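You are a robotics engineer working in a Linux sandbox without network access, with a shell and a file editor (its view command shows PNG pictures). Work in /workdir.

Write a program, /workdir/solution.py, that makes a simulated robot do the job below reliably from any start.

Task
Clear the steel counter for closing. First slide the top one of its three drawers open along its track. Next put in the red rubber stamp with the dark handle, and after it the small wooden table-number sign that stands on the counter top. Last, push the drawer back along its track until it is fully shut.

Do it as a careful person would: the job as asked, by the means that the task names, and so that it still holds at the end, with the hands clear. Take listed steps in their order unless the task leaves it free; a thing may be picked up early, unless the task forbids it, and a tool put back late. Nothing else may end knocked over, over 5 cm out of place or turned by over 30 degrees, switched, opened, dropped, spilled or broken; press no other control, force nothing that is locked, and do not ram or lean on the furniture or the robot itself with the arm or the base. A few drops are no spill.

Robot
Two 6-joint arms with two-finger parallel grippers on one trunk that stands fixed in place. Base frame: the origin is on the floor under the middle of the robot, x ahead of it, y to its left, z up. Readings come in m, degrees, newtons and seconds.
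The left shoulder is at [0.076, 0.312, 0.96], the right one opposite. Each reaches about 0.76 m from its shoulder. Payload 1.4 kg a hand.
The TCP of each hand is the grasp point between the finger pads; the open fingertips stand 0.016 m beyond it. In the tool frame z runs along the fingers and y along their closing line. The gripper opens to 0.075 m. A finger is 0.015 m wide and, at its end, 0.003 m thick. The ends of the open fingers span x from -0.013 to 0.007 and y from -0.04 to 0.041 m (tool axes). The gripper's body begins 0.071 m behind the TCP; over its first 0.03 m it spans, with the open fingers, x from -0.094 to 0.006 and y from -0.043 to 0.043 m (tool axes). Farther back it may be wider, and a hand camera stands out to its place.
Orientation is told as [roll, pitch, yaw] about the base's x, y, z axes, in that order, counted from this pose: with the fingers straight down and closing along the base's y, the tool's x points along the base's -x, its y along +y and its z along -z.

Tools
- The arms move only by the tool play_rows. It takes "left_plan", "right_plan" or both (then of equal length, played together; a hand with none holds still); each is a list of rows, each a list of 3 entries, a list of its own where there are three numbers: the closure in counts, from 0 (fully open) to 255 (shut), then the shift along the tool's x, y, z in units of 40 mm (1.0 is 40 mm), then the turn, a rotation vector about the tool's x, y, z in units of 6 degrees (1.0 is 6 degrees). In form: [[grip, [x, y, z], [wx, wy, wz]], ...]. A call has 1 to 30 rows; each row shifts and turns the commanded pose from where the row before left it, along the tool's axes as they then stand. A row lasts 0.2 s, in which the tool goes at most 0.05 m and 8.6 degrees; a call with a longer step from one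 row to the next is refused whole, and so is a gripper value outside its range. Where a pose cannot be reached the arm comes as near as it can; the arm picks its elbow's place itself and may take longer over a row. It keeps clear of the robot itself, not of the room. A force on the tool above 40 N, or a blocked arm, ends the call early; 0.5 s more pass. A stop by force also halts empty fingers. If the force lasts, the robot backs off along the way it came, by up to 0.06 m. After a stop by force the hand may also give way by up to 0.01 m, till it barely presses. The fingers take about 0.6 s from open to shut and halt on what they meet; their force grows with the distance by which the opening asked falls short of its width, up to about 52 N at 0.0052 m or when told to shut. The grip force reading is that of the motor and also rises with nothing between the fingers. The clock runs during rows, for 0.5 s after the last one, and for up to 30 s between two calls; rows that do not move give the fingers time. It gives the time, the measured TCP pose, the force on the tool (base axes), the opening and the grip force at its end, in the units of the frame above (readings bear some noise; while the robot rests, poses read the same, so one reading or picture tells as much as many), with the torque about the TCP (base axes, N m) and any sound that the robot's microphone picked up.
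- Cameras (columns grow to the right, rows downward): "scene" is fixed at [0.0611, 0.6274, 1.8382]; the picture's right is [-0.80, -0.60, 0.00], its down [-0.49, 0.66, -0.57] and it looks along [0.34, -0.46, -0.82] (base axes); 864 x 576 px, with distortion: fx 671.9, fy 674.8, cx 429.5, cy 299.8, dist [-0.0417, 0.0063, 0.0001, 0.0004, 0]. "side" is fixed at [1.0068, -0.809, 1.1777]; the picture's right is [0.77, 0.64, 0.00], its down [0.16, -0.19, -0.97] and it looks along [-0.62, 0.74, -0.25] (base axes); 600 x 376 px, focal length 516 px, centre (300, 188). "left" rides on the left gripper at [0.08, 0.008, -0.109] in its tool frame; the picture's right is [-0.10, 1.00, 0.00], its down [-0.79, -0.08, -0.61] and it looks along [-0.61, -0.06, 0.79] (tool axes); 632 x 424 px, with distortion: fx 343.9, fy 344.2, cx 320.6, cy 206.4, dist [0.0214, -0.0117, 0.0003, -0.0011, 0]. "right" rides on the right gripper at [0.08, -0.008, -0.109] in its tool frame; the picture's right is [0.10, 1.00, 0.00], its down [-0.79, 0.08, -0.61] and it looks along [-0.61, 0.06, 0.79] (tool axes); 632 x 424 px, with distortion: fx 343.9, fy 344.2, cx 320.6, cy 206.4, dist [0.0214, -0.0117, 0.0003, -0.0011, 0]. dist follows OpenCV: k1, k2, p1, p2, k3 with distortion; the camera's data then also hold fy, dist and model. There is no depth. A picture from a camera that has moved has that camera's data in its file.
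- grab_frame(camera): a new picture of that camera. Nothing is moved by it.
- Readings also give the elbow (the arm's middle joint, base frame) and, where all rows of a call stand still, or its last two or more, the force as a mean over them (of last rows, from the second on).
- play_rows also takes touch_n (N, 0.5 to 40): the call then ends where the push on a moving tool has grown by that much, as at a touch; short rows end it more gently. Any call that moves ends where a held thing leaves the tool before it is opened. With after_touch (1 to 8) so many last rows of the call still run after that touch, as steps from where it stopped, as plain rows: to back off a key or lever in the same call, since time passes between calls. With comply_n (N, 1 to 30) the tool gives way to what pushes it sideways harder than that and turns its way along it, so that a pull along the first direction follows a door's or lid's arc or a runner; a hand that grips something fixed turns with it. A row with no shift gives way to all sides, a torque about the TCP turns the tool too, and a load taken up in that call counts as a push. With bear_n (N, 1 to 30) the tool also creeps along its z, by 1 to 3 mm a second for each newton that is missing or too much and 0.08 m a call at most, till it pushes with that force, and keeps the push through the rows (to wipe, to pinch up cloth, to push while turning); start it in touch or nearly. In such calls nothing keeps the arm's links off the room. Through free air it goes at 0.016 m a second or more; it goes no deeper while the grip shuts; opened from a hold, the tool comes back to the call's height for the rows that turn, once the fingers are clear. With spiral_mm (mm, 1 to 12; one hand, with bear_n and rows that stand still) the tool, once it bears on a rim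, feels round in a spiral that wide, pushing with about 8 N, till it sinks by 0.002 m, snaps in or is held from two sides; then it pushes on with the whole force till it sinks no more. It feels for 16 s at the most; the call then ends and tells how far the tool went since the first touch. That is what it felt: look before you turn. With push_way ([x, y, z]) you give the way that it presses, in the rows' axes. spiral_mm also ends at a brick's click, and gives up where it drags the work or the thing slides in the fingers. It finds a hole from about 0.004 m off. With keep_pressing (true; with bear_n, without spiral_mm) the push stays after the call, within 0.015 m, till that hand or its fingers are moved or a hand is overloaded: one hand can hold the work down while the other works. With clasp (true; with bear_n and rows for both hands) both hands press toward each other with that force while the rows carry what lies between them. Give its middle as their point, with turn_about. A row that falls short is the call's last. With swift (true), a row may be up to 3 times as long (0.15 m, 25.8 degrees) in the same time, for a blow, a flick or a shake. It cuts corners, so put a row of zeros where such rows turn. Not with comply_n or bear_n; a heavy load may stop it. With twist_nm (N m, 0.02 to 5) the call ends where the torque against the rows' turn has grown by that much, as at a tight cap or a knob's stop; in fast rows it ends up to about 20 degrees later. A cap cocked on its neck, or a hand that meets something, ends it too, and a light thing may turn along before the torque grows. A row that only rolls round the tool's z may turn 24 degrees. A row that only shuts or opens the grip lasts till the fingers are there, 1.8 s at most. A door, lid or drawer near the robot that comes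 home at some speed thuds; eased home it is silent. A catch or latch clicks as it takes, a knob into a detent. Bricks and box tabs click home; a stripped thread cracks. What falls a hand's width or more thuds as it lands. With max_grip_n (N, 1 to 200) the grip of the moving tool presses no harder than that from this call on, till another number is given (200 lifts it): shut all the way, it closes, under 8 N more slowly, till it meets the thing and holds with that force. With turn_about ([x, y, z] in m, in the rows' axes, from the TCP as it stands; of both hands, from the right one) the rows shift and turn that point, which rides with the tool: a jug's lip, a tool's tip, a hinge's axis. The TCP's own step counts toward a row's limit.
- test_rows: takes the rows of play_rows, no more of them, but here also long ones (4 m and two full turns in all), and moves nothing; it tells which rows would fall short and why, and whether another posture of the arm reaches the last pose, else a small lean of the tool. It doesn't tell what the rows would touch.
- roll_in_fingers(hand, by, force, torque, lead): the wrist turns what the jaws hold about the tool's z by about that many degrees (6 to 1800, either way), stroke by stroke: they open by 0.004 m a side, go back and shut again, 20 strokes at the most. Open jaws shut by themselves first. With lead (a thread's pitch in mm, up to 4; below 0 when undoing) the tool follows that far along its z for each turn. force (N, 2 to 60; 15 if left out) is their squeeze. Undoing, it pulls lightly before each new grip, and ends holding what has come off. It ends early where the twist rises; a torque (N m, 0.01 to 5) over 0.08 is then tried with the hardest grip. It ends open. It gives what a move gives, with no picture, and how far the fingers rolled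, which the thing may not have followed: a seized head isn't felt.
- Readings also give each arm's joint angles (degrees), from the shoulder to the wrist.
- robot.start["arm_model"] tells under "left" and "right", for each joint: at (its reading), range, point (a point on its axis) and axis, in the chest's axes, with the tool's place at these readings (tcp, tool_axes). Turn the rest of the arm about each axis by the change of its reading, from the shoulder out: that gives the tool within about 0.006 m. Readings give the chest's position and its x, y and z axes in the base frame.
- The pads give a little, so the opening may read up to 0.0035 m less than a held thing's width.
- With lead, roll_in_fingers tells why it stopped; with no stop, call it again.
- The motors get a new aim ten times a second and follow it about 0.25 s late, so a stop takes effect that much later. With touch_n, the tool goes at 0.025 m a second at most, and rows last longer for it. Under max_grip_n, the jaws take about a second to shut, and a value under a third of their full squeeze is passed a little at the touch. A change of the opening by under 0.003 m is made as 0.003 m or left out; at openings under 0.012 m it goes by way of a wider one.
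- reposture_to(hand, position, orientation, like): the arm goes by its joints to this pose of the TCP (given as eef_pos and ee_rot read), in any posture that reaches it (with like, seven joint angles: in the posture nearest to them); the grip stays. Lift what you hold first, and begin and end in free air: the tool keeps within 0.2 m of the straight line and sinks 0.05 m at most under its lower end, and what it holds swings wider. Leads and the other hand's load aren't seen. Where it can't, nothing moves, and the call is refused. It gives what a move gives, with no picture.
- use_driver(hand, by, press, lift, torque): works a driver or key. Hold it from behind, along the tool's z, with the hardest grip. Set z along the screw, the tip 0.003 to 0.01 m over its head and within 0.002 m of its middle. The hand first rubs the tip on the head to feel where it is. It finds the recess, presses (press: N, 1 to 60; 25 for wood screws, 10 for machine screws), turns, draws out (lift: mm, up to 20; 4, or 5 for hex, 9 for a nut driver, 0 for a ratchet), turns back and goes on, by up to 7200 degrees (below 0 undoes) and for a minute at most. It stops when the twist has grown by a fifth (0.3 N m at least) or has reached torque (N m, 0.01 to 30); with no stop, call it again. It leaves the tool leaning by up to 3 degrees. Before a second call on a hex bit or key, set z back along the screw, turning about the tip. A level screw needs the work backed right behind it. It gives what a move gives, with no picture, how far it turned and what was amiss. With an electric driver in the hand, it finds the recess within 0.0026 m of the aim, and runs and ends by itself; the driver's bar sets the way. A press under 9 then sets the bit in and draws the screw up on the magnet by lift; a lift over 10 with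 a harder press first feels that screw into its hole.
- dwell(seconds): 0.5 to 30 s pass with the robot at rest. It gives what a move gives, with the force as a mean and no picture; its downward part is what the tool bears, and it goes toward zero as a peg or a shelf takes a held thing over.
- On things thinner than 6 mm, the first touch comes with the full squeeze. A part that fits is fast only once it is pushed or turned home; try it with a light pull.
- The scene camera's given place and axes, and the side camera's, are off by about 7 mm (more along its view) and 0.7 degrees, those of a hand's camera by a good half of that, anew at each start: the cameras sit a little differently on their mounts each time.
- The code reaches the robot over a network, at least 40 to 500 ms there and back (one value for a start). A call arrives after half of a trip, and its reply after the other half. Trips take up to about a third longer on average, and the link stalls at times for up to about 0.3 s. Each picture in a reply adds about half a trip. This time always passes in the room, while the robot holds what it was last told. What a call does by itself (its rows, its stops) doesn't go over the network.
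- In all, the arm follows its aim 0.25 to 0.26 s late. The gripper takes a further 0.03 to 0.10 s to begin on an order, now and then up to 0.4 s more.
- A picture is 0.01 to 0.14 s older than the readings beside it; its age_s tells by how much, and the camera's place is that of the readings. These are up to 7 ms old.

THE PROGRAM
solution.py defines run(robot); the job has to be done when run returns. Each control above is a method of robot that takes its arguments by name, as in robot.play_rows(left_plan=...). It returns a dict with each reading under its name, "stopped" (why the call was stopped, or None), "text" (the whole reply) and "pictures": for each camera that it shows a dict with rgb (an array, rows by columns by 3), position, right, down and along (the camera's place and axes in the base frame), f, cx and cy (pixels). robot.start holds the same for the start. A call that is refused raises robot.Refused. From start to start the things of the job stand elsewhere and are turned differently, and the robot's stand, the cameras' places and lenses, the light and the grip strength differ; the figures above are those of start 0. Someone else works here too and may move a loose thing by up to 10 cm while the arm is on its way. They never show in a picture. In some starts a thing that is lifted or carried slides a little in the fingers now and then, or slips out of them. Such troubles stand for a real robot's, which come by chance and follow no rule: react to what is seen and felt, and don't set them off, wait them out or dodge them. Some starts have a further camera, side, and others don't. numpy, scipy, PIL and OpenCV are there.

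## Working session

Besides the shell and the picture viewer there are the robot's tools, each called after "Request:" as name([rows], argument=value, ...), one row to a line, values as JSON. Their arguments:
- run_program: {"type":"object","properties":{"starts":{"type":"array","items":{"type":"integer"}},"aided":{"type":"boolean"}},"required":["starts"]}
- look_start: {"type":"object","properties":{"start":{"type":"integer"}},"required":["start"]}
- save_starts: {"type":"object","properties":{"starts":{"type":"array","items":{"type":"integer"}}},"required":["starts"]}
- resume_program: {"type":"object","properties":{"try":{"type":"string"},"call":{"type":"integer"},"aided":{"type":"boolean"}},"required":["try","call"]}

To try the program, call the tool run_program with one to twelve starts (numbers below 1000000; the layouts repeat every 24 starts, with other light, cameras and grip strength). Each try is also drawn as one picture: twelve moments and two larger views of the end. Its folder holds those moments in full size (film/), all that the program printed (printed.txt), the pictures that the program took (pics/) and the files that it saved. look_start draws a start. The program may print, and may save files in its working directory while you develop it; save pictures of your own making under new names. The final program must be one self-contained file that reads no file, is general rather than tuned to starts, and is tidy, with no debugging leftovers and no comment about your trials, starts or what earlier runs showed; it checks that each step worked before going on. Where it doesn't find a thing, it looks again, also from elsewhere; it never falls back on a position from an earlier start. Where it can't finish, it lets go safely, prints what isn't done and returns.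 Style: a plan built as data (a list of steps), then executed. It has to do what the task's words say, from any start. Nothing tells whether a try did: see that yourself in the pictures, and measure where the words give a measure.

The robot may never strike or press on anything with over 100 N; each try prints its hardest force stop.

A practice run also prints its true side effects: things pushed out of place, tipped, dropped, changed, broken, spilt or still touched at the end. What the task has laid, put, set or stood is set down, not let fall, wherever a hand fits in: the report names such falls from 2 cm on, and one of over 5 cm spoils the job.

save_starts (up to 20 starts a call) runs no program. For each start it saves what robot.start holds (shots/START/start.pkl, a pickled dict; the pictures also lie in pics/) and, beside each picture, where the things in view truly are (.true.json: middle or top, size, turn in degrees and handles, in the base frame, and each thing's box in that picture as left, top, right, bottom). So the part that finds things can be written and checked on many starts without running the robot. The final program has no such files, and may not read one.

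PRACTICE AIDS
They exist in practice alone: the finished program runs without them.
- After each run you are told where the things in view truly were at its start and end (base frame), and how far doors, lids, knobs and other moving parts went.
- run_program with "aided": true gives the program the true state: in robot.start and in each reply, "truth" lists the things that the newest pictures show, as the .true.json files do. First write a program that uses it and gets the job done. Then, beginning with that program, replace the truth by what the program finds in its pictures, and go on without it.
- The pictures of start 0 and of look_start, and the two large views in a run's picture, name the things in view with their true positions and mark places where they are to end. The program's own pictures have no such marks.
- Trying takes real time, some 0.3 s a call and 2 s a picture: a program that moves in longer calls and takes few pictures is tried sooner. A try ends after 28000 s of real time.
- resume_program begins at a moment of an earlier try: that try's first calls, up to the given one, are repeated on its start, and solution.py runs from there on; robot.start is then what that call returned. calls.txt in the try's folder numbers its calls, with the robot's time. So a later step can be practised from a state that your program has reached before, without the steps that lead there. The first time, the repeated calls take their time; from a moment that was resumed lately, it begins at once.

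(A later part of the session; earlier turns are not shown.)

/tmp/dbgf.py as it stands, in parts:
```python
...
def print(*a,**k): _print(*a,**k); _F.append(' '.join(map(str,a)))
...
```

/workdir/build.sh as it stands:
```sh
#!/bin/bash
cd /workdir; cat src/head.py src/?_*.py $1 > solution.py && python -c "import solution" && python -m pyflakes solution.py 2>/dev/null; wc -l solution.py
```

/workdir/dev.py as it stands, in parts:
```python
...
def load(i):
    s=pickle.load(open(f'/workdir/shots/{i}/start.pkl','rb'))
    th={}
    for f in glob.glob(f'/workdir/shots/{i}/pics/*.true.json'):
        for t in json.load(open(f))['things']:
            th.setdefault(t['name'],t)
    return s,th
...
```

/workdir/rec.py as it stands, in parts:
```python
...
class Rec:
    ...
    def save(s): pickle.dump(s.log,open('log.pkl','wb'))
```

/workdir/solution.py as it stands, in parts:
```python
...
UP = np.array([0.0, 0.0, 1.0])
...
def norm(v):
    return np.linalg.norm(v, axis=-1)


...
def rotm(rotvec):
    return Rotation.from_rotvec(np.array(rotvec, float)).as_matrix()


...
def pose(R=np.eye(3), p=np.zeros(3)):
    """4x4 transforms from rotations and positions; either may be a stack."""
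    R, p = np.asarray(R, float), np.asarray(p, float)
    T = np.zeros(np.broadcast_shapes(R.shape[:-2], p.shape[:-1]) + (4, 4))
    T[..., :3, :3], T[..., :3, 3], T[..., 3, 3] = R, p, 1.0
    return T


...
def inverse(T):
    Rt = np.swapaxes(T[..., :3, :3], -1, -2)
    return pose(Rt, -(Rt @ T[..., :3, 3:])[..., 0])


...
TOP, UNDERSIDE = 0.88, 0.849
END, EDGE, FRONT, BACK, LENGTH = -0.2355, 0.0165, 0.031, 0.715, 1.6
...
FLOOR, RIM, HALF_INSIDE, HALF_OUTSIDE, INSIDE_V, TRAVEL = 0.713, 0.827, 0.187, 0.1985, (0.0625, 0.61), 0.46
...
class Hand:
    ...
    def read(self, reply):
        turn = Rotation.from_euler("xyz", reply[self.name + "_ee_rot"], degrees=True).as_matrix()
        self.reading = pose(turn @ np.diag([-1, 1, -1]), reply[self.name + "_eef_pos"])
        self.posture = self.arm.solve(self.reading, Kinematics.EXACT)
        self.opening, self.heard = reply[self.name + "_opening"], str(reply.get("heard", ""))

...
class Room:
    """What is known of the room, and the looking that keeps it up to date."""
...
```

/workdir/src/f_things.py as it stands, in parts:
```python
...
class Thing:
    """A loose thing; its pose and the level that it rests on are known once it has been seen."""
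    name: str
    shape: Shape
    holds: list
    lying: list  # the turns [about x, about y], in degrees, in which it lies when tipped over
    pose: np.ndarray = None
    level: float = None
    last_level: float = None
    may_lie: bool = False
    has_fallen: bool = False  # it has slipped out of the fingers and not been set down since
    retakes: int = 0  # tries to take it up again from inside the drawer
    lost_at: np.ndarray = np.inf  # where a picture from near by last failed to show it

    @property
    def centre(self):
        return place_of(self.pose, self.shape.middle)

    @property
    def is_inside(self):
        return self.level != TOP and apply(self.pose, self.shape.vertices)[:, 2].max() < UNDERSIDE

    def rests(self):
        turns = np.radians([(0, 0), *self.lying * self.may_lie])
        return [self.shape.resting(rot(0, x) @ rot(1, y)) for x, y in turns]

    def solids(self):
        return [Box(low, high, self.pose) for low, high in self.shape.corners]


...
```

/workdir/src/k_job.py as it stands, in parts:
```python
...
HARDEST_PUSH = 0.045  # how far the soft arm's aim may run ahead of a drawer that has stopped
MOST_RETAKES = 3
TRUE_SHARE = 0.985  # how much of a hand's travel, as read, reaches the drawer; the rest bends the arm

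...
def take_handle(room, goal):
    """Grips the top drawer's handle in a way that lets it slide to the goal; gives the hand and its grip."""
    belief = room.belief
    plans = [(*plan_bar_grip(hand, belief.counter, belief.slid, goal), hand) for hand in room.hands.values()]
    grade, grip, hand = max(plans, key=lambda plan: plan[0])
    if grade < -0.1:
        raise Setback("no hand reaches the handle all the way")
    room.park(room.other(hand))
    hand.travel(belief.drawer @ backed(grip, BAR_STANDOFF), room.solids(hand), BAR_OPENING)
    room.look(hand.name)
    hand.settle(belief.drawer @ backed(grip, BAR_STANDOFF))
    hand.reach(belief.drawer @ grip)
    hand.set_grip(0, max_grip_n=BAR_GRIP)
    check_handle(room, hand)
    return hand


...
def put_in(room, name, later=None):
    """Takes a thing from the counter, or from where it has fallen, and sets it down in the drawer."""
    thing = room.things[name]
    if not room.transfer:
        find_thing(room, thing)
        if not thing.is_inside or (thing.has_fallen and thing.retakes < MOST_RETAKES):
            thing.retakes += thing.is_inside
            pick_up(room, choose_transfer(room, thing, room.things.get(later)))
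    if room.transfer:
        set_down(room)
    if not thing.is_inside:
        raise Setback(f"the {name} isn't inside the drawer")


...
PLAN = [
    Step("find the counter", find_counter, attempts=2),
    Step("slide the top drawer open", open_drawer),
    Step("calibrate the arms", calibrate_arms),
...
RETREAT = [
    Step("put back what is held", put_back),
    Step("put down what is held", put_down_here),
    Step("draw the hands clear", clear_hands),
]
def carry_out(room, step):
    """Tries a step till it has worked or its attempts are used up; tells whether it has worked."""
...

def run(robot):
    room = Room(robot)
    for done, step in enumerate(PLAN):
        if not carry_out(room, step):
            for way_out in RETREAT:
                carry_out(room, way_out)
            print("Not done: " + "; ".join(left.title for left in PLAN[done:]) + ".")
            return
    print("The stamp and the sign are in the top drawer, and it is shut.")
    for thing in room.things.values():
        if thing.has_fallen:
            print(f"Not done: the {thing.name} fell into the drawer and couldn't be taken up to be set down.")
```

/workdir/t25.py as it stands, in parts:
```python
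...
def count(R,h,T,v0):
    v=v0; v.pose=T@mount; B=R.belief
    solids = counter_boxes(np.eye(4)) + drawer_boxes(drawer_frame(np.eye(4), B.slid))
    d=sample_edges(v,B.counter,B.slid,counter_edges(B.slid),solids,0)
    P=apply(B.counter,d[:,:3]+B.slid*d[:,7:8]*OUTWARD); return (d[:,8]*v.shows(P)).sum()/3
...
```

View /workdir/runs/019_start20/film.png

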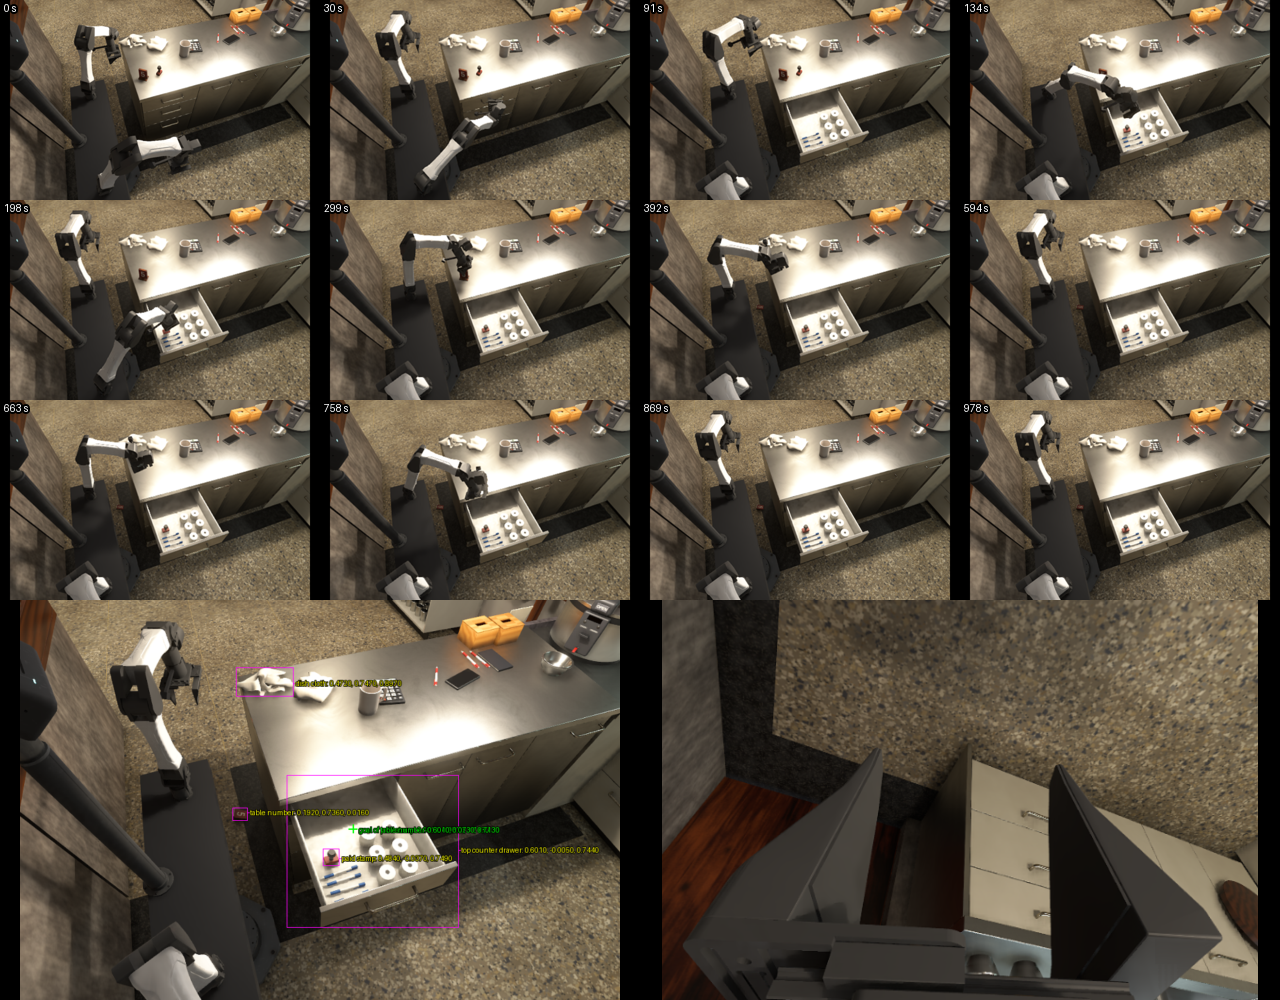

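```bash
cd /workdir; grep -n "" runs/019_start20/dbg.txt | sed -n 78,135p | cut -c1-175; ls runs/019_start20/pics | sed -n 50,90p | grep png | tr '\n' ' '
```

```text
78:[82 195s] look right q 0.24 slid 0.3987 bar err [-1.6  2.3  0. ] slid err 1.4
79:[82 195s]    held stamp open 0.0283 point [-2.2  1.  -1.2] lean 1.7 err [6. 1. 2.] yaw 1 tilt 3
80:[82 195s] adjust stamp right level 0.713 h0 g 0.79 tilt -24 spot (-116,224) tuck 16
81:[87 203s] let go: lowest 0.7153 lag [ -2.5  -1.3 -10.7] force [-1.4, -1.7, 3.2] err [4. 4. 2.] yaw 1 tilt 2
82:[88 204s] grip right 0.05 -> 0.0502
83:[91 207s] look right q 0.28 slid 0.3987 bar err [-1.7  2.3  0. ] slid err 1.4
84:[91 207s]    sees stamp m 0.35 [ 0.4926 -0.0329  0.7474] upright err [ 9.  4. -2.] yaw 1 tilt 0
85:[93 218s] grip right 0.075 -> 0.0751
86:[94 218s] look scene q 0.34 slid 0.3987 bar err [-1.8  2.5  0. ] slid err 1.4
87:[94 218s]    sees sign m 0.65 [0.4433 0.3346 0.9211] upright err [0. 5. 0.] yaw 1 tilt 0
88:[94 218s]    sees stamp m 0.55 [ 0.4838 -0.0346  0.7489] upright err [-0.  2. -0.] yaw 2 tilt 0
89:[94 218s] plan sign left level 0.713 h0 g 0.85 tilt -24 spot (-118,330) tuck  0
90:[96 226s] look left q 0.42 slid 0.3987 bar err [-1.7  2.3  0. ] slid err 1.4
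91:[96 226s]    sees sign m 0.46 [0.4436 0.3295 0.9191] upright err [ 1. -0. -2.] yaw 0 tilt 0
92:[96 226s] adjust sign left level 0.713 h0 g 0.85 tilt -23 spot (-116,330) tuck  0
93:[97 229s] grip left 0.0485 -> 0.0482
94:[99 233s] look left q 0.33 slid 0.3986 bar err [-1.4  1.9  0. ] slid err 1.3
95:[99 233s]    sees sign m 0.53 [0.4443 0.3301 0.9197] upright err [ 1.  0. -1.] yaw -0 tilt 0
96:[99 233s]    sees stamp m 0.42 [ 0.4886 -0.0422  0.748 ] upright err [ 5. -5. -1.] yaw -5 tilt 0
97:[99 233s] adjust sign left level 0.713 h0 g 0.85 tilt -23 spot (-116,330) tuck  0
98:[101 241s] reach miss [-0.2  1.3 -0.1]
99:[102 241s] look left q 0.31 slid 0.3985 bar err [-1.4  1.8  0. ] slid err 1.2
100:[102 241s]    sees sign m 0.51 [0.4436 0.3315 0.9214] upright err [1. 1. 0.] yaw 1 tilt 0
101:[102 241s]    sees stamp m 0.20 [ 0.4888 -0.0438  0.7471] upright err [ 5. -7. -2.] yaw -60 tilt 0
102:[102 241s] adjust sign left level 0.713 h0 g 0.85 tilt -23 spot (-116,330) tuck  0
103:[104 247s] reach miss [-0.8 -0.3  0.9]
104:[105 249s] grip left 0 -> 0.0133
105:[105 249s]    held sign open 0.0133 point [-3.8 -0.  -1.5] lean 0.0 err [ 1.  2. -1.] yaw -0 tilt 0
106:[107 251s] look left q 0.28 slid 0.3985 bar err [-1.3  1.8  0. ] slid err 1.2
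107:[107 251s]    held sign open 0.0131 point [ 7.8  0.8 25.3] lean 0.4 err [-3.  5.  3.] yaw -1 tilt 0
108:[107 251s]    held sign open 0.0131 point [ 8.5  0.4 27.8] lean 2.2 err [-3.  4.  1.] yaw -1 tilt 0
109:[111 257s] let go: lowest 0.8807 lag [  0.1  -0.4 -11.3] force [1.8, 1.6, 7.0] err [-3.  5.  1.] yaw -0 tilt 2
110:[112 258s] grip left 0.0325 -> 0.0329
111:put the sign into the drawer: the sign has slid in the fingers
112:[116 267s] grip left 0.075 -> 0.0751
113:[117 267s] look scene q 0.34 slid 0.3985 bar err [-1.4  1.9  0. ] slid err 1.2
114:[117 267s]    sees sign m 0.67 [0.4482 0.3332 0.9206] upright err [ 1.  5. -0.] yaw -1 tilt 0
115:[117 267s]    sees stamp m 0.54 [ 0.4845 -0.0356  0.7487] upright err [ 0.  1. -0.] yaw 1 tilt 0
116:[117 267s] plan sign left level 0.713 h0 g 0.88 tilt -21 spot (-116,333) tuck  1
117:[119 275s] look left q 0.39 slid 0.3985 bar err [-1.4  1.9  0. ] slid err 1.2
118:[119 275s]    sees sign m 0.47 [0.4475 0.3269 0.9215] upright err [ 1. -1.  1.] yaw -1 tilt 0
119:[119 275s] adjust sign left level 0.713 h0 g 0.91 tilt -22 spot (-116,333) tuck  1
120:[120 278s] grip left 0.0485 -> 0.0482
121:[122 283s] look left q 0.33 slid 0.3985 bar err [-1.2  1.7  0. ] slid err 1.2
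122:[122 283s]    sees sign m 0.54 [0.4472 0.3282 0.9207] upright err [ 0.  0. -0.] yaw 1 tilt 0
123:[122 283s]    sees stamp m 0.61 [ 0.4877 -0.0397  0.749 ] upright err [ 4. -3.  0.] yaw -1 tilt 0
124:[122 283s] adjust sign left level 0.713 h0 g 0.90 tilt -22 spot (-117,333) tuck  1
125:[126 292s] reach miss [0.9 0.2 2.4]
126:[127 292s] look left q 0.30 slid 0.3985 bar err [-1.2  1.7  0. ] slid err 1.2
127:[127 292s]    sees sign m 0.49 [0.4464 0.3299 0.9216] upright err [-1.  2.  1.] yaw 0 tilt 0
128:[127 292s]    sees stamp m 0.33 [ 0.4896 -0.0432  0.7473] upright err [ 6. -6. -2.] yaw -4 tilt 0
129:[127 292s] adjust sign left level 0.713 h0 g 0.91 tilt -22 spot (-117,333) tuck  2
130:[129 300s] reach miss [0.  1.1 0.9]
131:[130 302s] grip left 0 -> 0.0133
132:[130 302s]    held sign open 0.0133 point [-3.  -0.  -2.4] lean 0.9 err [-1.  1. -0.] yaw 0 tilt 0
133:[131 304s] FAULT lost
134:[132 305s] grip left 0.075 -> 0.0749
135:put the sign into the drawer: the sign has slipped out of the fingers
086_right.png 089_right.png 093_right.png 098_right.png 100_right.png 103_right.png 113_right.png 117_scene.png 119_left.png 123_left.png 126_left.png 132_left.png 143_scene.png 145_left.png 149_left.png 154_left.png 166_scene.png 167_side.png 169_left.png 171_left.png 174_left.png 
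```

```bash
cd /workdir; grep -n "" runs/019_start14/dbg.txt | sed -n 96,187p | grep -v " look " | cut -c1-150 | head -60; cat rv.py | head -30
```

```text
97:[98 235s]    sees sign m 0.58 [0.4879 0.1552 0.9201] upright err [-0.  9. -1.] yaw 1 tilt 0
98:[98 235s]    sees stamp m 0.53 [ 0.4463 -0.0732  0.733 ] LYING err [-1.  5. -0.] yaw -2 tilt 104
99:[98 235s] plan sign left level 0.713 h0 g 0.85 tilt -23 spot (-120,236) tuck  0
100:[98 235s] plan stamp right level 0.723 h1 g -0.40 tilt  12 spot (-132,144) tuck  5
102:[99 235s]    sees sign m 0.58 [0.4885 0.153  0.9211] upright err [0. 7. 0.] yaw -1 tilt 0
103:[99 235s]    sees stamp m 0.53 [ 0.4461 -0.0737  0.7325] LYING err [-1.  4. -1.] yaw -3 tilt 104
105:[100 235s]    sees sign m 0.61 [0.4788 0.1623 0.9199] upright err [-9. 16. -1.] yaw -1 tilt 0
107:[102 254s]    sees stamp m 0.45 [ 0.4453 -0.0742  0.7332] LYING err [-2.  4.  0.] yaw -2 tilt 104
109:[105 264s] plan sign left level 0.713 h0 g 0.85 tilt -23 spot (-119,233) tuck  1
110:[105 264s] plan stamp right level 0.723 h1 g -0.38 tilt  12 spot (-136,115) tuck  0
112:[107 276s]    sees sign m 0.41 [0.486  0.1715 0.9207] upright err [-2. 26. -0.] yaw 22 tilt 0
113:[107 276s]    sees stamp m 0.49 [ 0.4423 -0.0743  0.7361] LYING err [-5.  4.  3.] yaw 1 tilt 104
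115:[109 281s]    sees stamp m 0.53 [ 0.4468 -0.0739  0.732 ] LYING err [-0.  4. -1.] yaw -0 tilt 104
117:[111 288s]    sees stamp m 0.40 [ 0.4422 -0.0758  0.7369] LYING err [-5.  2.  4.] yaw 10 tilt 104
119:[114 299s] plan sign left level 0.713 h0 g 0.77 tilt -22 spot (-128,223) tuck  0
120:[114 299s] plan stamp right level 0.723 h1 g -0.58 tilt -33 spot (-143,117) tuck  2
121:put the stamp into the drawer: no hand can take the stamp to a free place in the drawer
123:[115 299s]    sees sign m 0.58 [0.4881 0.1548 0.9202] upright err [ 0.  9. -1.] yaw 1 tilt 0
124:[115 299s]    sees stamp m 0.54 [ 0.4461 -0.0727  0.7324] LYING err [-1.  5. -1.] yaw -2 tilt 104
125:[115 299s] plan sign left level 0.713 h0 g 0.77 tilt -21 spot (-128,225) tuck  0
126:[115 299s] plan stamp right level 0.723 h1 g -0.52 tilt -32 spot (-143,118) tuck  0
128:[116 299s]    sees sign m 0.58 [0.4876 0.1552 0.9206] upright err [-0.  9. -0.] yaw -0 tilt 0
129:[116 299s]    sees stamp m 0.54 [ 0.4459 -0.0744  0.7343] LYING err [-1.  4.  1.] yaw -2 tilt 104
131:[117 299s]    sees sign m 0.61 [0.4809 0.1587 0.9208] upright err [-7. 13. -0.] yaw -2 tilt 0
133:[119 324s]    sees stamp m 0.42 [ 0.4465 -0.0766  0.7338] LYING err [-1.  1.  1.] yaw -4 tilt 104
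135:[122 336s] plan sign left level 0.713 h0 g 0.77 tilt -23 spot (-127,223) tuck  0
136:[122 336s] plan stamp right level 0.723 h1 g -0.43 tilt -31 spot (-142,115) tuck  0
138:[124 351s]    sees stamp m 0.47 [ 0.4433 -0.0733  0.7333] LYING err [-4.  5.  0.] yaw -3 tilt 104
140:[126 356s]    sees stamp m 0.51 [ 0.4467 -0.074   0.7316] LYING err [-0.  4. -1.] yaw -0 tilt 104
142:[128 364s]    sees stamp m 0.39 [ 0.4418 -0.0759  0.7372] LYING err [-5.  2.  4.] yaw 6 tilt 104
144:[131 375s] plan sign left level 0.713 h0 g 0.72 tilt -23 spot (-131,221) tuck  0
145:[131 375s] plan stamp right level 0.723 h1 g -0.61 tilt -31 spot (-146,113) tuck  0
146:put the stamp into the drawer: no hand can take the stamp to a free place in the drawer
148:[132 375s]    sees sign m 0.58 [0.4878 0.1554 0.9205] upright err [-0.  9. -0.] yaw -1 tilt 0
149:[132 375s]    sees stamp m 0.54 [ 0.4457 -0.0738  0.7333] LYING err [-1.  4.  0.] yaw -3 tilt 104
151:[133 375s]    sees sign m 0.58 [0.4879 0.1547 0.9209] upright err [-0.  9. -0.] yaw -1 tilt 0
152:[133 375s]    sees stamp m 0.53 [ 0.4451 -0.071   0.7314] LYING err [-2.  7. -2.] yaw -3 tilt 104
153:[133 375s] plan sign left level 0.713 h0 g 0.77 tilt -22 spot (-128,222) tuck  3
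155:[135 394s] adjust sign left level 0.713 h0 g 0.77 tilt -22 spot (-128,222) tuck  3
156:[136 397s] grip left 0.0485 -> 0.0489
158:[138 401s]    sees sign m 0.38 [0.4867 0.1478 0.9232] upright err [-1.  2.  2.] yaw 1 tilt 0
159:[138 401s] adjust sign left level 0.713 h0 g 0.77 tilt -22 spot (-128,222) tuck  3
160:[142 409s] reach miss [0.3 1.  2.1]
162:[143 409s]    sees sign m 0.49 [0.4876 0.0556 0.9203] upright err [ 3. -3. -1.] yaw -1 tilt 0
163:put the sign into the drawer: the sign has moved
164:[144 413s] grip left 0.0489 -> 0.0489
165:[148 421s] grip left 0.075 -> 0.075
167:[149 421s]    sees sign m 0.61 [0.4855 0.0658 0.9212] upright err [1. 7. 0.] yaw 0 tilt 0
168:[149 421s]    sees stamp m 0.53 [ 0.4458 -0.0733  0.7331] LYING err [-1.  5.  0.] yaw -3 tilt 104
169:[149 421s] plan sign left level 0.713 h0 g 0.66 tilt -25 spot (-127,222) tuck  0
171:[151 431s]    sees sign m 0.48 [0.4845 0.057  0.9208] upright err [-1. -2. -0.] yaw 1 tilt 0
172:[151 431s] adjust sign left level 0.713 h0 g 0.66 tilt -25 spot (-127,222) tuck  0
173:[152 434s] grip left 0.0485 -> 0.0489
175:[154 438s]    sees sign m 0.47 [0.4863 0.0586 0.9211] upright err [ 1. -0.  0.] yaw 0 tilt 0
176:[154 438s]    sees stamp m 0.37 [ 0.4462 -0.0794  0.7336] LYING err [-1. -1.  1.] yaw 3 tilt 104
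177:[154 438s] adjust sign left level 0.713 h0 g 0.66 tilt -25 spot (-127,222) tuck  0
178:[158 446s] reach miss [ 0.5 -1.2  2.7]
180:[159 446s]    sees sign m 0.43 [0.4872 0.0573 0.922 ] upright err [ 2. -2.  1.] yaw -0 tilt 0
181:[159 446s] adjust sign left level 0.713 h0 g 0.66 tilt -25 spot (-127,222) tuck  0
182:[161 452s] reach miss [-0.3 -0.  -0.6]
from lib import *
TN={'stamp':'paid stamp','sign':'table number'}
def replay(run):
    """yield dicts with view (posed, masked), truth so far"""
    L=pickle.load(open(f'/workdir/runs/{run}/log.pkl','rb')); V=pickle.load(open(f'/workdir/runs/{run}/views.pkl','rb'))
    out={}
    for d in V:
        tr={}
        for n,a,o in L[:d['k']+1]:
            for t in o.get('truth',[]) or []: tr[t['name']]=t
        d['truth']=tr; d['p']=L[d['k']][2]['pictures'][d['c']]; out[d['k']]=d
    return out
def view_of(d):
    v=View(d['p']); v.pose=d['pose']; v.hidden=np.unpackbits(d['hidden'])[:v.height*v.width].reshape(v.height,v.width)>0
    return v
def draw_shape(im,v,sh,T,col=(0,255,0)):
    w,i,s=sh.outline(place_of(inverse(T[None]),v.eye)); return draw_pts(im,v,apply(T,sh.points[i]),col)
def true_pose(d,name,sh):
    t=d['truth'][TN[name]]; return pose(rot(2,np.radians(t['yaw'])),np.array(t['centre'])-sh.middle*UP)
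```

```bash
cd /workdir; grep -n "" runs/019_start20/dbg.txt | sed -n 133,150p | cut -c1-175; python3 - <<'E'
import pickle,numpy as np
from PIL import Image
L=pickle.load(open('runs/019_start20/log.pkl','rb'))
for k in range(128,140):
    n,a,o=L[k]; t=[(x['centre'],x.get('tilt')) for x in o.get('truth',[]) or [] if x['name']=='table number']
    print(k,n,round(o['time'],1),o['left_eef_pos'],o['left_ee_rot'],o['left_opening'],o.get('heard'),o.get('stopped'),len(a.get('left_plan',[])),t)
d='runs/019_start20/pics/'
W=Image.new('RGB',(632*3,424))
for k,n in enumerate(['154_left','166_scene','167_side']):
    W.paste(Image.open(d+n+'.png').convert('RGB').resize((632,424)),(k*632,0))
W.save('view/m20.png')
E
```

```text
133:[131 304s] FAULT lost
134:[132 305s] grip left 0.075 -> 0.0749
135:put the sign into the drawer: the sign has slipped out of the fingers
136:[133 308s]   !! None | thud | []
137:[133 308s] grip left 0.0325 -> 0.0319
138:[136 315s] grip left 0.075 -> 0.0751
139:[137 315s] look scene q 0.34 slid 0.3985 bar err [-1.3  1.8  0. ] slid err 1.2
140:[137 315s]    sees stamp m 0.54 [ 0.4847 -0.036   0.7485] upright err [ 1.  1. -1.] yaw -0 tilt 0
141:[138 315s] look side q 0.32 slid 0.3985 bar err [-1.2  1.9  0. ] slid err 1.2
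142:[138 315s]    sees stamp m 0.55 [ 0.461  -0.0374  0.7468] upright err [-23.  -0.  -2.] yaw -1 tilt 0
143:[140 327s] look left q 0.44 slid 0.3985 bar err [-1.2  1.9  0. ] slid err 1.2
144:[142 329s] look left q 0.41 slid 0.3985 bar err [-1.2  1.9  0. ] slid err 1.2
145:[144 332s] look left q 0.38 slid 0.3985 bar err [-1.1  1.8  0. ] slid err 1.2
146:[146 336s] look left q 0.30 slid 0.3985 bar err [-1.1  1.8  0. ] slid err 1.2
147:[148 344s] look left q 0.39 slid 0.3985 bar err [-1.2  1.9  0. ] slid err 1.2
148:[150 350s] look left q 0.37 slid 0.3985 bar err [-1.3  2.   0. ] slid err 1.2
149:[152 352s] look left q 0.38 slid 0.3985 bar err [-1.3  2.   0. ] slid err 1.2
150:[154 356s] look left q 0.38 slid 0.3985 bar err [-1.3  2.   0. ] slid err 1.2
128 play_rows 298.5 [0.448, 0.3303, 0.9468] [0.1, -22.6, -27.4] 0.0482 None None 6 [([0.447, 0.328, 0.921], 0)]
129 play_rows 299.6 [0.4472, 0.3274, 0.9404] [0.2, -22.1, -27.6] 0.0482 None None 2 [([0.447, 0.328, 0.921], 0)]
130 play_rows 301.8 [0.4477, 0.3274, 0.939] [0.1, -22.2, -27.5] 0.0133 None None 1 [([0.447, 0.328, 0.922], 0)]
131 play_rows 303.6 [0.4461, 0.3271, 0.9722] [-0.4, -21.5, -27.3] 0.0133 None None 6 [([0.445, 0.327, 0.955], 1)]
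132 play_rows 304.8 [0.4462, 0.3278, 0.9724] [-0.5, -21.5, -27.2] 0.0749 None None 1 [([0.25, 0.473, 0.607], 124)]
133 play_rows 307.6 [0.4463, 0.3277, 0.9726] [-0.5, -21.6, -27.2] 0.0319 thud None 1 [([0.192, 0.736, 0.016], 103)]
134 play_rows 309.6 [0.4305, 0.3343, 1.0215] [-0.6, -21.1, -27.0] 0.0319 None None 7 [([0.192, 0.736, 0.016], 103)]
135 play_rows 313.7 [0.1511, 0.5485, 1.0397] [-0.2, -9.9, 69.5] 0.0319 None None 17 [([0.192, 0.736, 0.016], 103)]
136 play_rows 314.7 [0.1498, 0.5486, 1.0396] [-0.2, -9.8, 69.7] 0.0751 None None 1 [([0.192, 0.736, 0.016], 103)]Traceback (most recent call last):
  File "<stdin>", line 6, in <module>
KeyError: 'time'
```

View /workdir/view/m20.png

```text
The path /workdir/view/m20.png does not exist. Please provide a valid path.
```

```bash
cd /workdir; python3 - <<'E'
def sub(f,a,b):
    s=open(f).read(); assert s.count(a)==1,(f,a,s.count(a)); open(f,'w').write(s.replace(a,b))
sub('src/f_things.py','''    retakes: int = 0  # tries to take it up again from inside the drawer
''','''    seen_fallen_in: int = 0  # how often it has been found in the drawer without having been set down there
''')
sub('src/k_job.py','''        if not thing.is_inside or (thing.has_fallen and thing.retakes < MOST_RETAKES):
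            thing.retakes += thing.is_inside
''','''        thing.seen_fallen_in += thing.has_fallen and thing.level != TOP
        if not thing.is_inside or (thing.has_fallen and thing.seen_fallen_in <= MOST_RETAKES):
''')
sub('src/k_job.py','MOST_RETAKES = 3\n','MOST_RETAKES = 3  # tries to take up a thing that has fallen into the drawer\n')
s=open('src/k_job.py').read(); s=s[:s.index('def run(robot):')]+'''def run(robot):
    room, undone = Room(robot), list(PLAN)
    while undone and carry_out(room, undone[0]):
        undone.pop(0)
    if undone:
        made_up = [step for step in RETREAT if carry_out(room, step)]
        undone = [step for step in undone if step not in made_up]
    if undone:
        print("Not done: " + "; ".join(step.title for step in undone) + ".")
    else:
        print("The stamp and the sign are in the top drawer, and it is shut.")
    for thing in room.things.values():
        if thing.seen_fallen_in:
            sequel = "was left as it lay" if thing.has_fallen else "was taken up and set down afterwards"
            print(f"Not as asked: the {thing.name} fell into the drawer, and {sequel}.")
'''
open('src/k_job.py','w').write(s)
E
./build.sh; cat > t35.py <<'E'
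import pickle,glob,numpy as np,sys
from solution import *
tot=[]
for f in sorted(sum([glob.glob(f'runs/{p}_*/log.pkl') for p in sys.argv[1:]],[])):
    L=pickle.load(open(f,'rb')); V=pickle.load(open(f.replace('log','views'),'rb'))
    C=V[-1]['counter']; slid=max(v['slid'] for v in V); last=L[0][2]; held={'left':False,'right':False}; out=[]
    for n,a,o in L[1:]:
        if n!='play_rows': continue
        h='left' if 'left_plan' in a else 'right'; rows=a[h+'_plan']
        if a.get('max_grip_n')==30: held[h]=True
        elif rows[0][0]<255: held[h]=False
        if held[h]:
            T=pose(Rotation.from_euler('xyz',last[h+'_ee_rot'],degrees=True).as_matrix()@np.diag([-1,1,-1]),last[h+'_eef_pos']); P=[T]
            for g,d,w in rows: T=T@pose(rotm(np.radians(np.array(w)*6)),np.array(d)*.04); P.append(T)
            P=inverse(C)@np.array(P); p=P[:,:3,3]
            if norm(p[-1,:2]-p[0,:2])>.04:
                over=((p[:,1]>EDGE)&(p[:,0]>END))|((abs(p[:,0])<HALF_INSIDE)&(p[:,1]>INSIDE_V[0]-slid))
                up=(np.swapaxes(P[:,:3,:3],1,2)@UP); tilt=np.degrees(np.arccos(np.clip(up@up[0],-1,1))).max()
                out.append('rows %d void %d rise %.0f tilt %.0f'%(len(rows),(~over).sum(),1e3*(p[:,2].max()-max(p[0,2],p[-1,2])),tilt)); tot.append((len(rows),(~over).sum(),p[:,2].max()-max(p[0,2],p[-1,2]),tilt))
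        last=o
    print(f.split('/')[1],' | '.join(out))
t=np.array(tot); print(len(t),'void rows',t[:,1].sum(),'of',t[:,0].sum(),'rise q',np.quantile(t[:,2],[.5,.9,1]),'tilt q',np.quantile(t[:,3],[.5,.9,1]))
E
OMP_NUM_THREADS=1 python3 t35.py 013 014 015 016
```

```text
1928 solution.py
013_start24 rows 23 void 0 rise 0 tilt 2 | rows 17 void 0 rise 9 tilt 1
013_start35 rows 13 void 0 rise 17 tilt 8 | rows 24 void 2 rise 92 tilt 6
013_start36 rows 12 void 0 rise 1 tilt 1 | rows 30 void 0 rise 50 tilt 13 | rows 7 void 0 rise 0 tilt 8
013_start38 rows 15 void 0 rise 28 tilt 3 | rows 27 void 3 rise 171 tilt 18
013_start55 rows 15 void 0 rise 47 tilt 8 | rows 18 void 0 rise 19 tilt 4
013_start59 rows 18 void 0 rise 2 tilt 1 | rows 20 void 0 rise 37 tilt 4 | rows 20 void 0 rise 0 tilt 1 | rows 8 void 0 rise 0 tilt 14
013_start64 rows 30 void 0 rise 26 tilt 30 | rows 15 void 0 rise 0 tilt 7 | rows 15 void 0 rise 35 tilt 5 | rows 30 void 21 rise 32 tilt 32 | rows 14 void 0 rise 37 tilt 1
013_start86 rows 21 void 0 rise 102 tilt 7 | rows 16 void 0 rise 3 tilt 9
014_start100 rows 17 void 0 rise 50 tilt 15 | rows 14 void 0 rise 56 tilt 2
014_start101 rows 23 void 0 rise 32 tilt 5 | rows 19 void 0 rise 23 tilt 3
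014_start102 rows 25 void 0 rise 89 tilt 23 | rows 10 void 0 rise 0 tilt 2
014_start103 rows 18 void 0 rise 24 tilt 5 | rows 17 void 0 rise 28 tilt 0
014_start104 rows 16 void 0 rise 0 tilt 2 | rows 13 void 0 rise 4 tilt 0
014_start105 rows 17 void 0 rise 17 tilt 3 | rows 11 void 0 rise 12 tilt 5
014_start106 rows 13 void 0 rise 0 tilt 3 | rows 14 void 0 rise 1 tilt 1
014_start107 rows 19 void 0 rise 90 tilt 12 | rows 30 void 0 rise 93 tilt 20 | rows 10 void 0 rise 0 tilt 12
014_start96 rows 25 void 0 rise 17 tilt 7 | rows 17 void 0 rise 1 tilt 2
014_start97 rows 16 void 0 rise 6 tilt 6 | rows 16 void 0 rise 0 tilt 3
014_start98 rows 11 void 0 rise 3 tilt 6 | rows 24 void 0 rise 110 tilt 4 | rows 19 void 0 rise 39 tilt 6 | rows 30 void 8 rise 58 tilt 23 | rows 13 void 0 rise 9 tilt 1
014_start99 rows 16 void 0 rise 14 tilt 3 | rows 11 void 0 rise 7 tilt 2
015_start108 rows 9 void 0 rise 0 tilt 3 | rows 24 void 0 rise 29 tilt 12
015_start109 rows 16 void 0 rise 12 tilt 3 | rows 14 void 0 rise 12 tilt 1
015_start110 rows 14 void 0 rise 22 tilt 19 | rows 28 void 0 rise 124 tilt 8
015_start111 rows 20 void 0 rise 39 tilt 5 | rows 18 void 0 rise 81 tilt 13
015_start112 rows 30 void 0 rise 3 tilt 21 | rows 10 void 0 rise 0 tilt 0 | rows 23 void 0 rise 116 tilt 12
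015_start113 rows 10 void 0 rise 2 tilt 2 | rows 16 void 0 rise 16 tilt 7
015_start114 rows 23 void 0 rise 5 tilt 2 | rows 15 void 0 rise 28 tilt 3
015_start115 rows 10 void 0 rise 1 tilt 1 | rows 22 void 0 rise 5 tilt 6
015_start116 rows 24 void 0 rise 43 tilt 5 | rows 30 void 0 rise 89 tilt 16 | rows 5 void 0 rise 0 tilt 9
015_start117 rows 29 void 0 rise 45 tilt 13 | rows 27 void 0 rise 129 tilt 7
015_start118 rows 12 void 0 rise 1 tilt 3 | rows 23 void 2 rise 24 tilt 22
015_start131 rows 11 void 0 rise 25 tilt 0 | rows 28 void 0 rise 16 tilt 13
016_start134 rows 17 void 0 rise 0 tilt 9 | rows 25 void 0 rise 120 tilt 10
016_start136 rows 30 void 0 rise 62 tilt 12 | rows 9 void 0 rise 0 tilt 7 | rows 18 void 0 rise 14 tilt 4
016_start160 rows 30 void 0 rise 131 tilt 33 | rows 16 void 0 rise 0 tilt 11 | rows 18 void 0 rise 18 tilt 6
016_start64 rows 30 void 0 rise 0 tilt 28 | rows 14 void 7 rise 3 tilt 26 | rows 30 void 0 rise 139 tilt 19 | rows 6 void 0 rise 0 tilt 7
016_start9 rows 12 void 0 rise 32 tilt 7 | rows 19 void 0 rise 27 tilt 3
016_start98 rows 8 void 0 rise 0 tilt 1 | rows 22 void 0 rise 115 tilt 2
92 void rows 43.0 of 1687.0 rise q [0.01733488 0.10121331 0.17139103] tilt q [ 6.02616038 19.74085519 32.81220519]
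```

```bash
cd /workdir; grep -c "FAULT\|truth\|open(" solution.py; grep -n "open(" solution.py; awk 'length>120' solution.py | wc -l; tail -42 solution.py
```

```text
0
0
    Step("slide the top drawer open", open_drawer),
    Step("calibrate the arms", calibrate_arms),
    Step("put the stamp into the drawer", put_in, ("stamp", "sign"), attempts=9),
    Step("put the sign into the drawer", put_in, ("sign",), attempts=9),
    Step("push the drawer shut", shut_drawer),
    Step("draw the hands clear", clear_hands),
]
RETREAT = [
    Step("put back what is held", put_back),
    Step("put down what is held", put_down_here),
    Step("draw the hands clear", clear_hands),
]


def carry_out(room, step):
    """Tries a step till it has worked or its attempts are used up; tells whether it has worked."""
    for _ in range(step.attempts):
        try:
            for hand in room.hands.values():
                hand.withdraw()
            step.action(room, *step.arguments)
            return True
        except (Setback, room.robot.Refused) as setback:
            print(f"{step.title}: {setback}")
    return False


def run(robot):
    room, undone = Room(robot), list(PLAN)
    while undone and carry_out(room, undone[0]):
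        undone.pop(0)
    if undone:
        made_up = [step for step in RETREAT if carry_out(room, step)]
        undone = [step for step in undone if step not in made_up]
    if undone:
        print("Not done: " + "; ".join(step.title for step in undone) + ".")
    else:
        print("The stamp and the sign are in the top drawer, and it is shut.")
    for thing in room.things.values():
        if thing.seen_fallen_in:
            sequel = "was left as it lay" if thing.has_fallen else "was taken up and set down afterwards"
            print(f"Not as asked: the {thing.name} fell into the drawer, and {sequel}.")
```

Request:
run_program(starts=[2414])

```text
start 2414: the program ran to its end; ended at 277 s after 132 calls; force stops 0; side effects: none; picture: runs/020_start2414/film.png
truly, at the start (base frame, m): top counter drawer middle [0.703, 0.065, 0.744], slid to 0.0 (shut 0.0, open 0.46); paid stamp middle [0.455, 0.052, 0.916], turned 65.0 degrees; table number middle [0.488, 0.146, 0.921], turned 141.0 degrees
truly, at the end (base frame, m): top counter drawer middle [0.703, 0.065, 0.744], slid to -0.0 (shut 0.0, open 0.46); paid stamp middle [0.655, 0.071, 0.749], turned 49.0 degrees; table number middle [0.612, 0.126, 0.754], turned 130.0 degrees; soy milk slide middle [-0.228, 0.645, 1.134], slid to 0.1 (shut 0.0, open 0.1); snow ice slide middle [-0.299, 0.574, 1.068], slid to 0.0 (shut 0.0, open 0.1); dumplings slide middle [-0.228, 0.645, 1.266], slid to 0.1 (shut 0.0, open 0.1)
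truly, parts that move: top counter drawer slides from 0 (shut) to 460 (open) mm: 0 at the start, 0 to 302.4 on the way, -0 at the end; soy milk slide slides from 0 (shut) to 100 (open) mm: 100 at the start, 100 to 100 on the way, 100 at the end; snow ice slide slides from 0 (shut) to 100 (open) mm: 0 at the start, 0 to 0 on the way, 0 at the end; middle counter drawer slides from 0 (shut) to 460 (open) mm: 0 at the start, 0 to 0 on the way, 0 at the end; calculator clear key slides from 0 (shut) to 2 (open) mm: -0 at the start, -0 to -0 on the way, -0 at the end; dumplings slide slides from 0 (shut) to 100 (open) mm: 100 at the start, 100 to 100 on the way, 100 at the end
put the sign into the drawer: the sign has moved
The stamp and the sign are in the top drawer, and it is shut.
```

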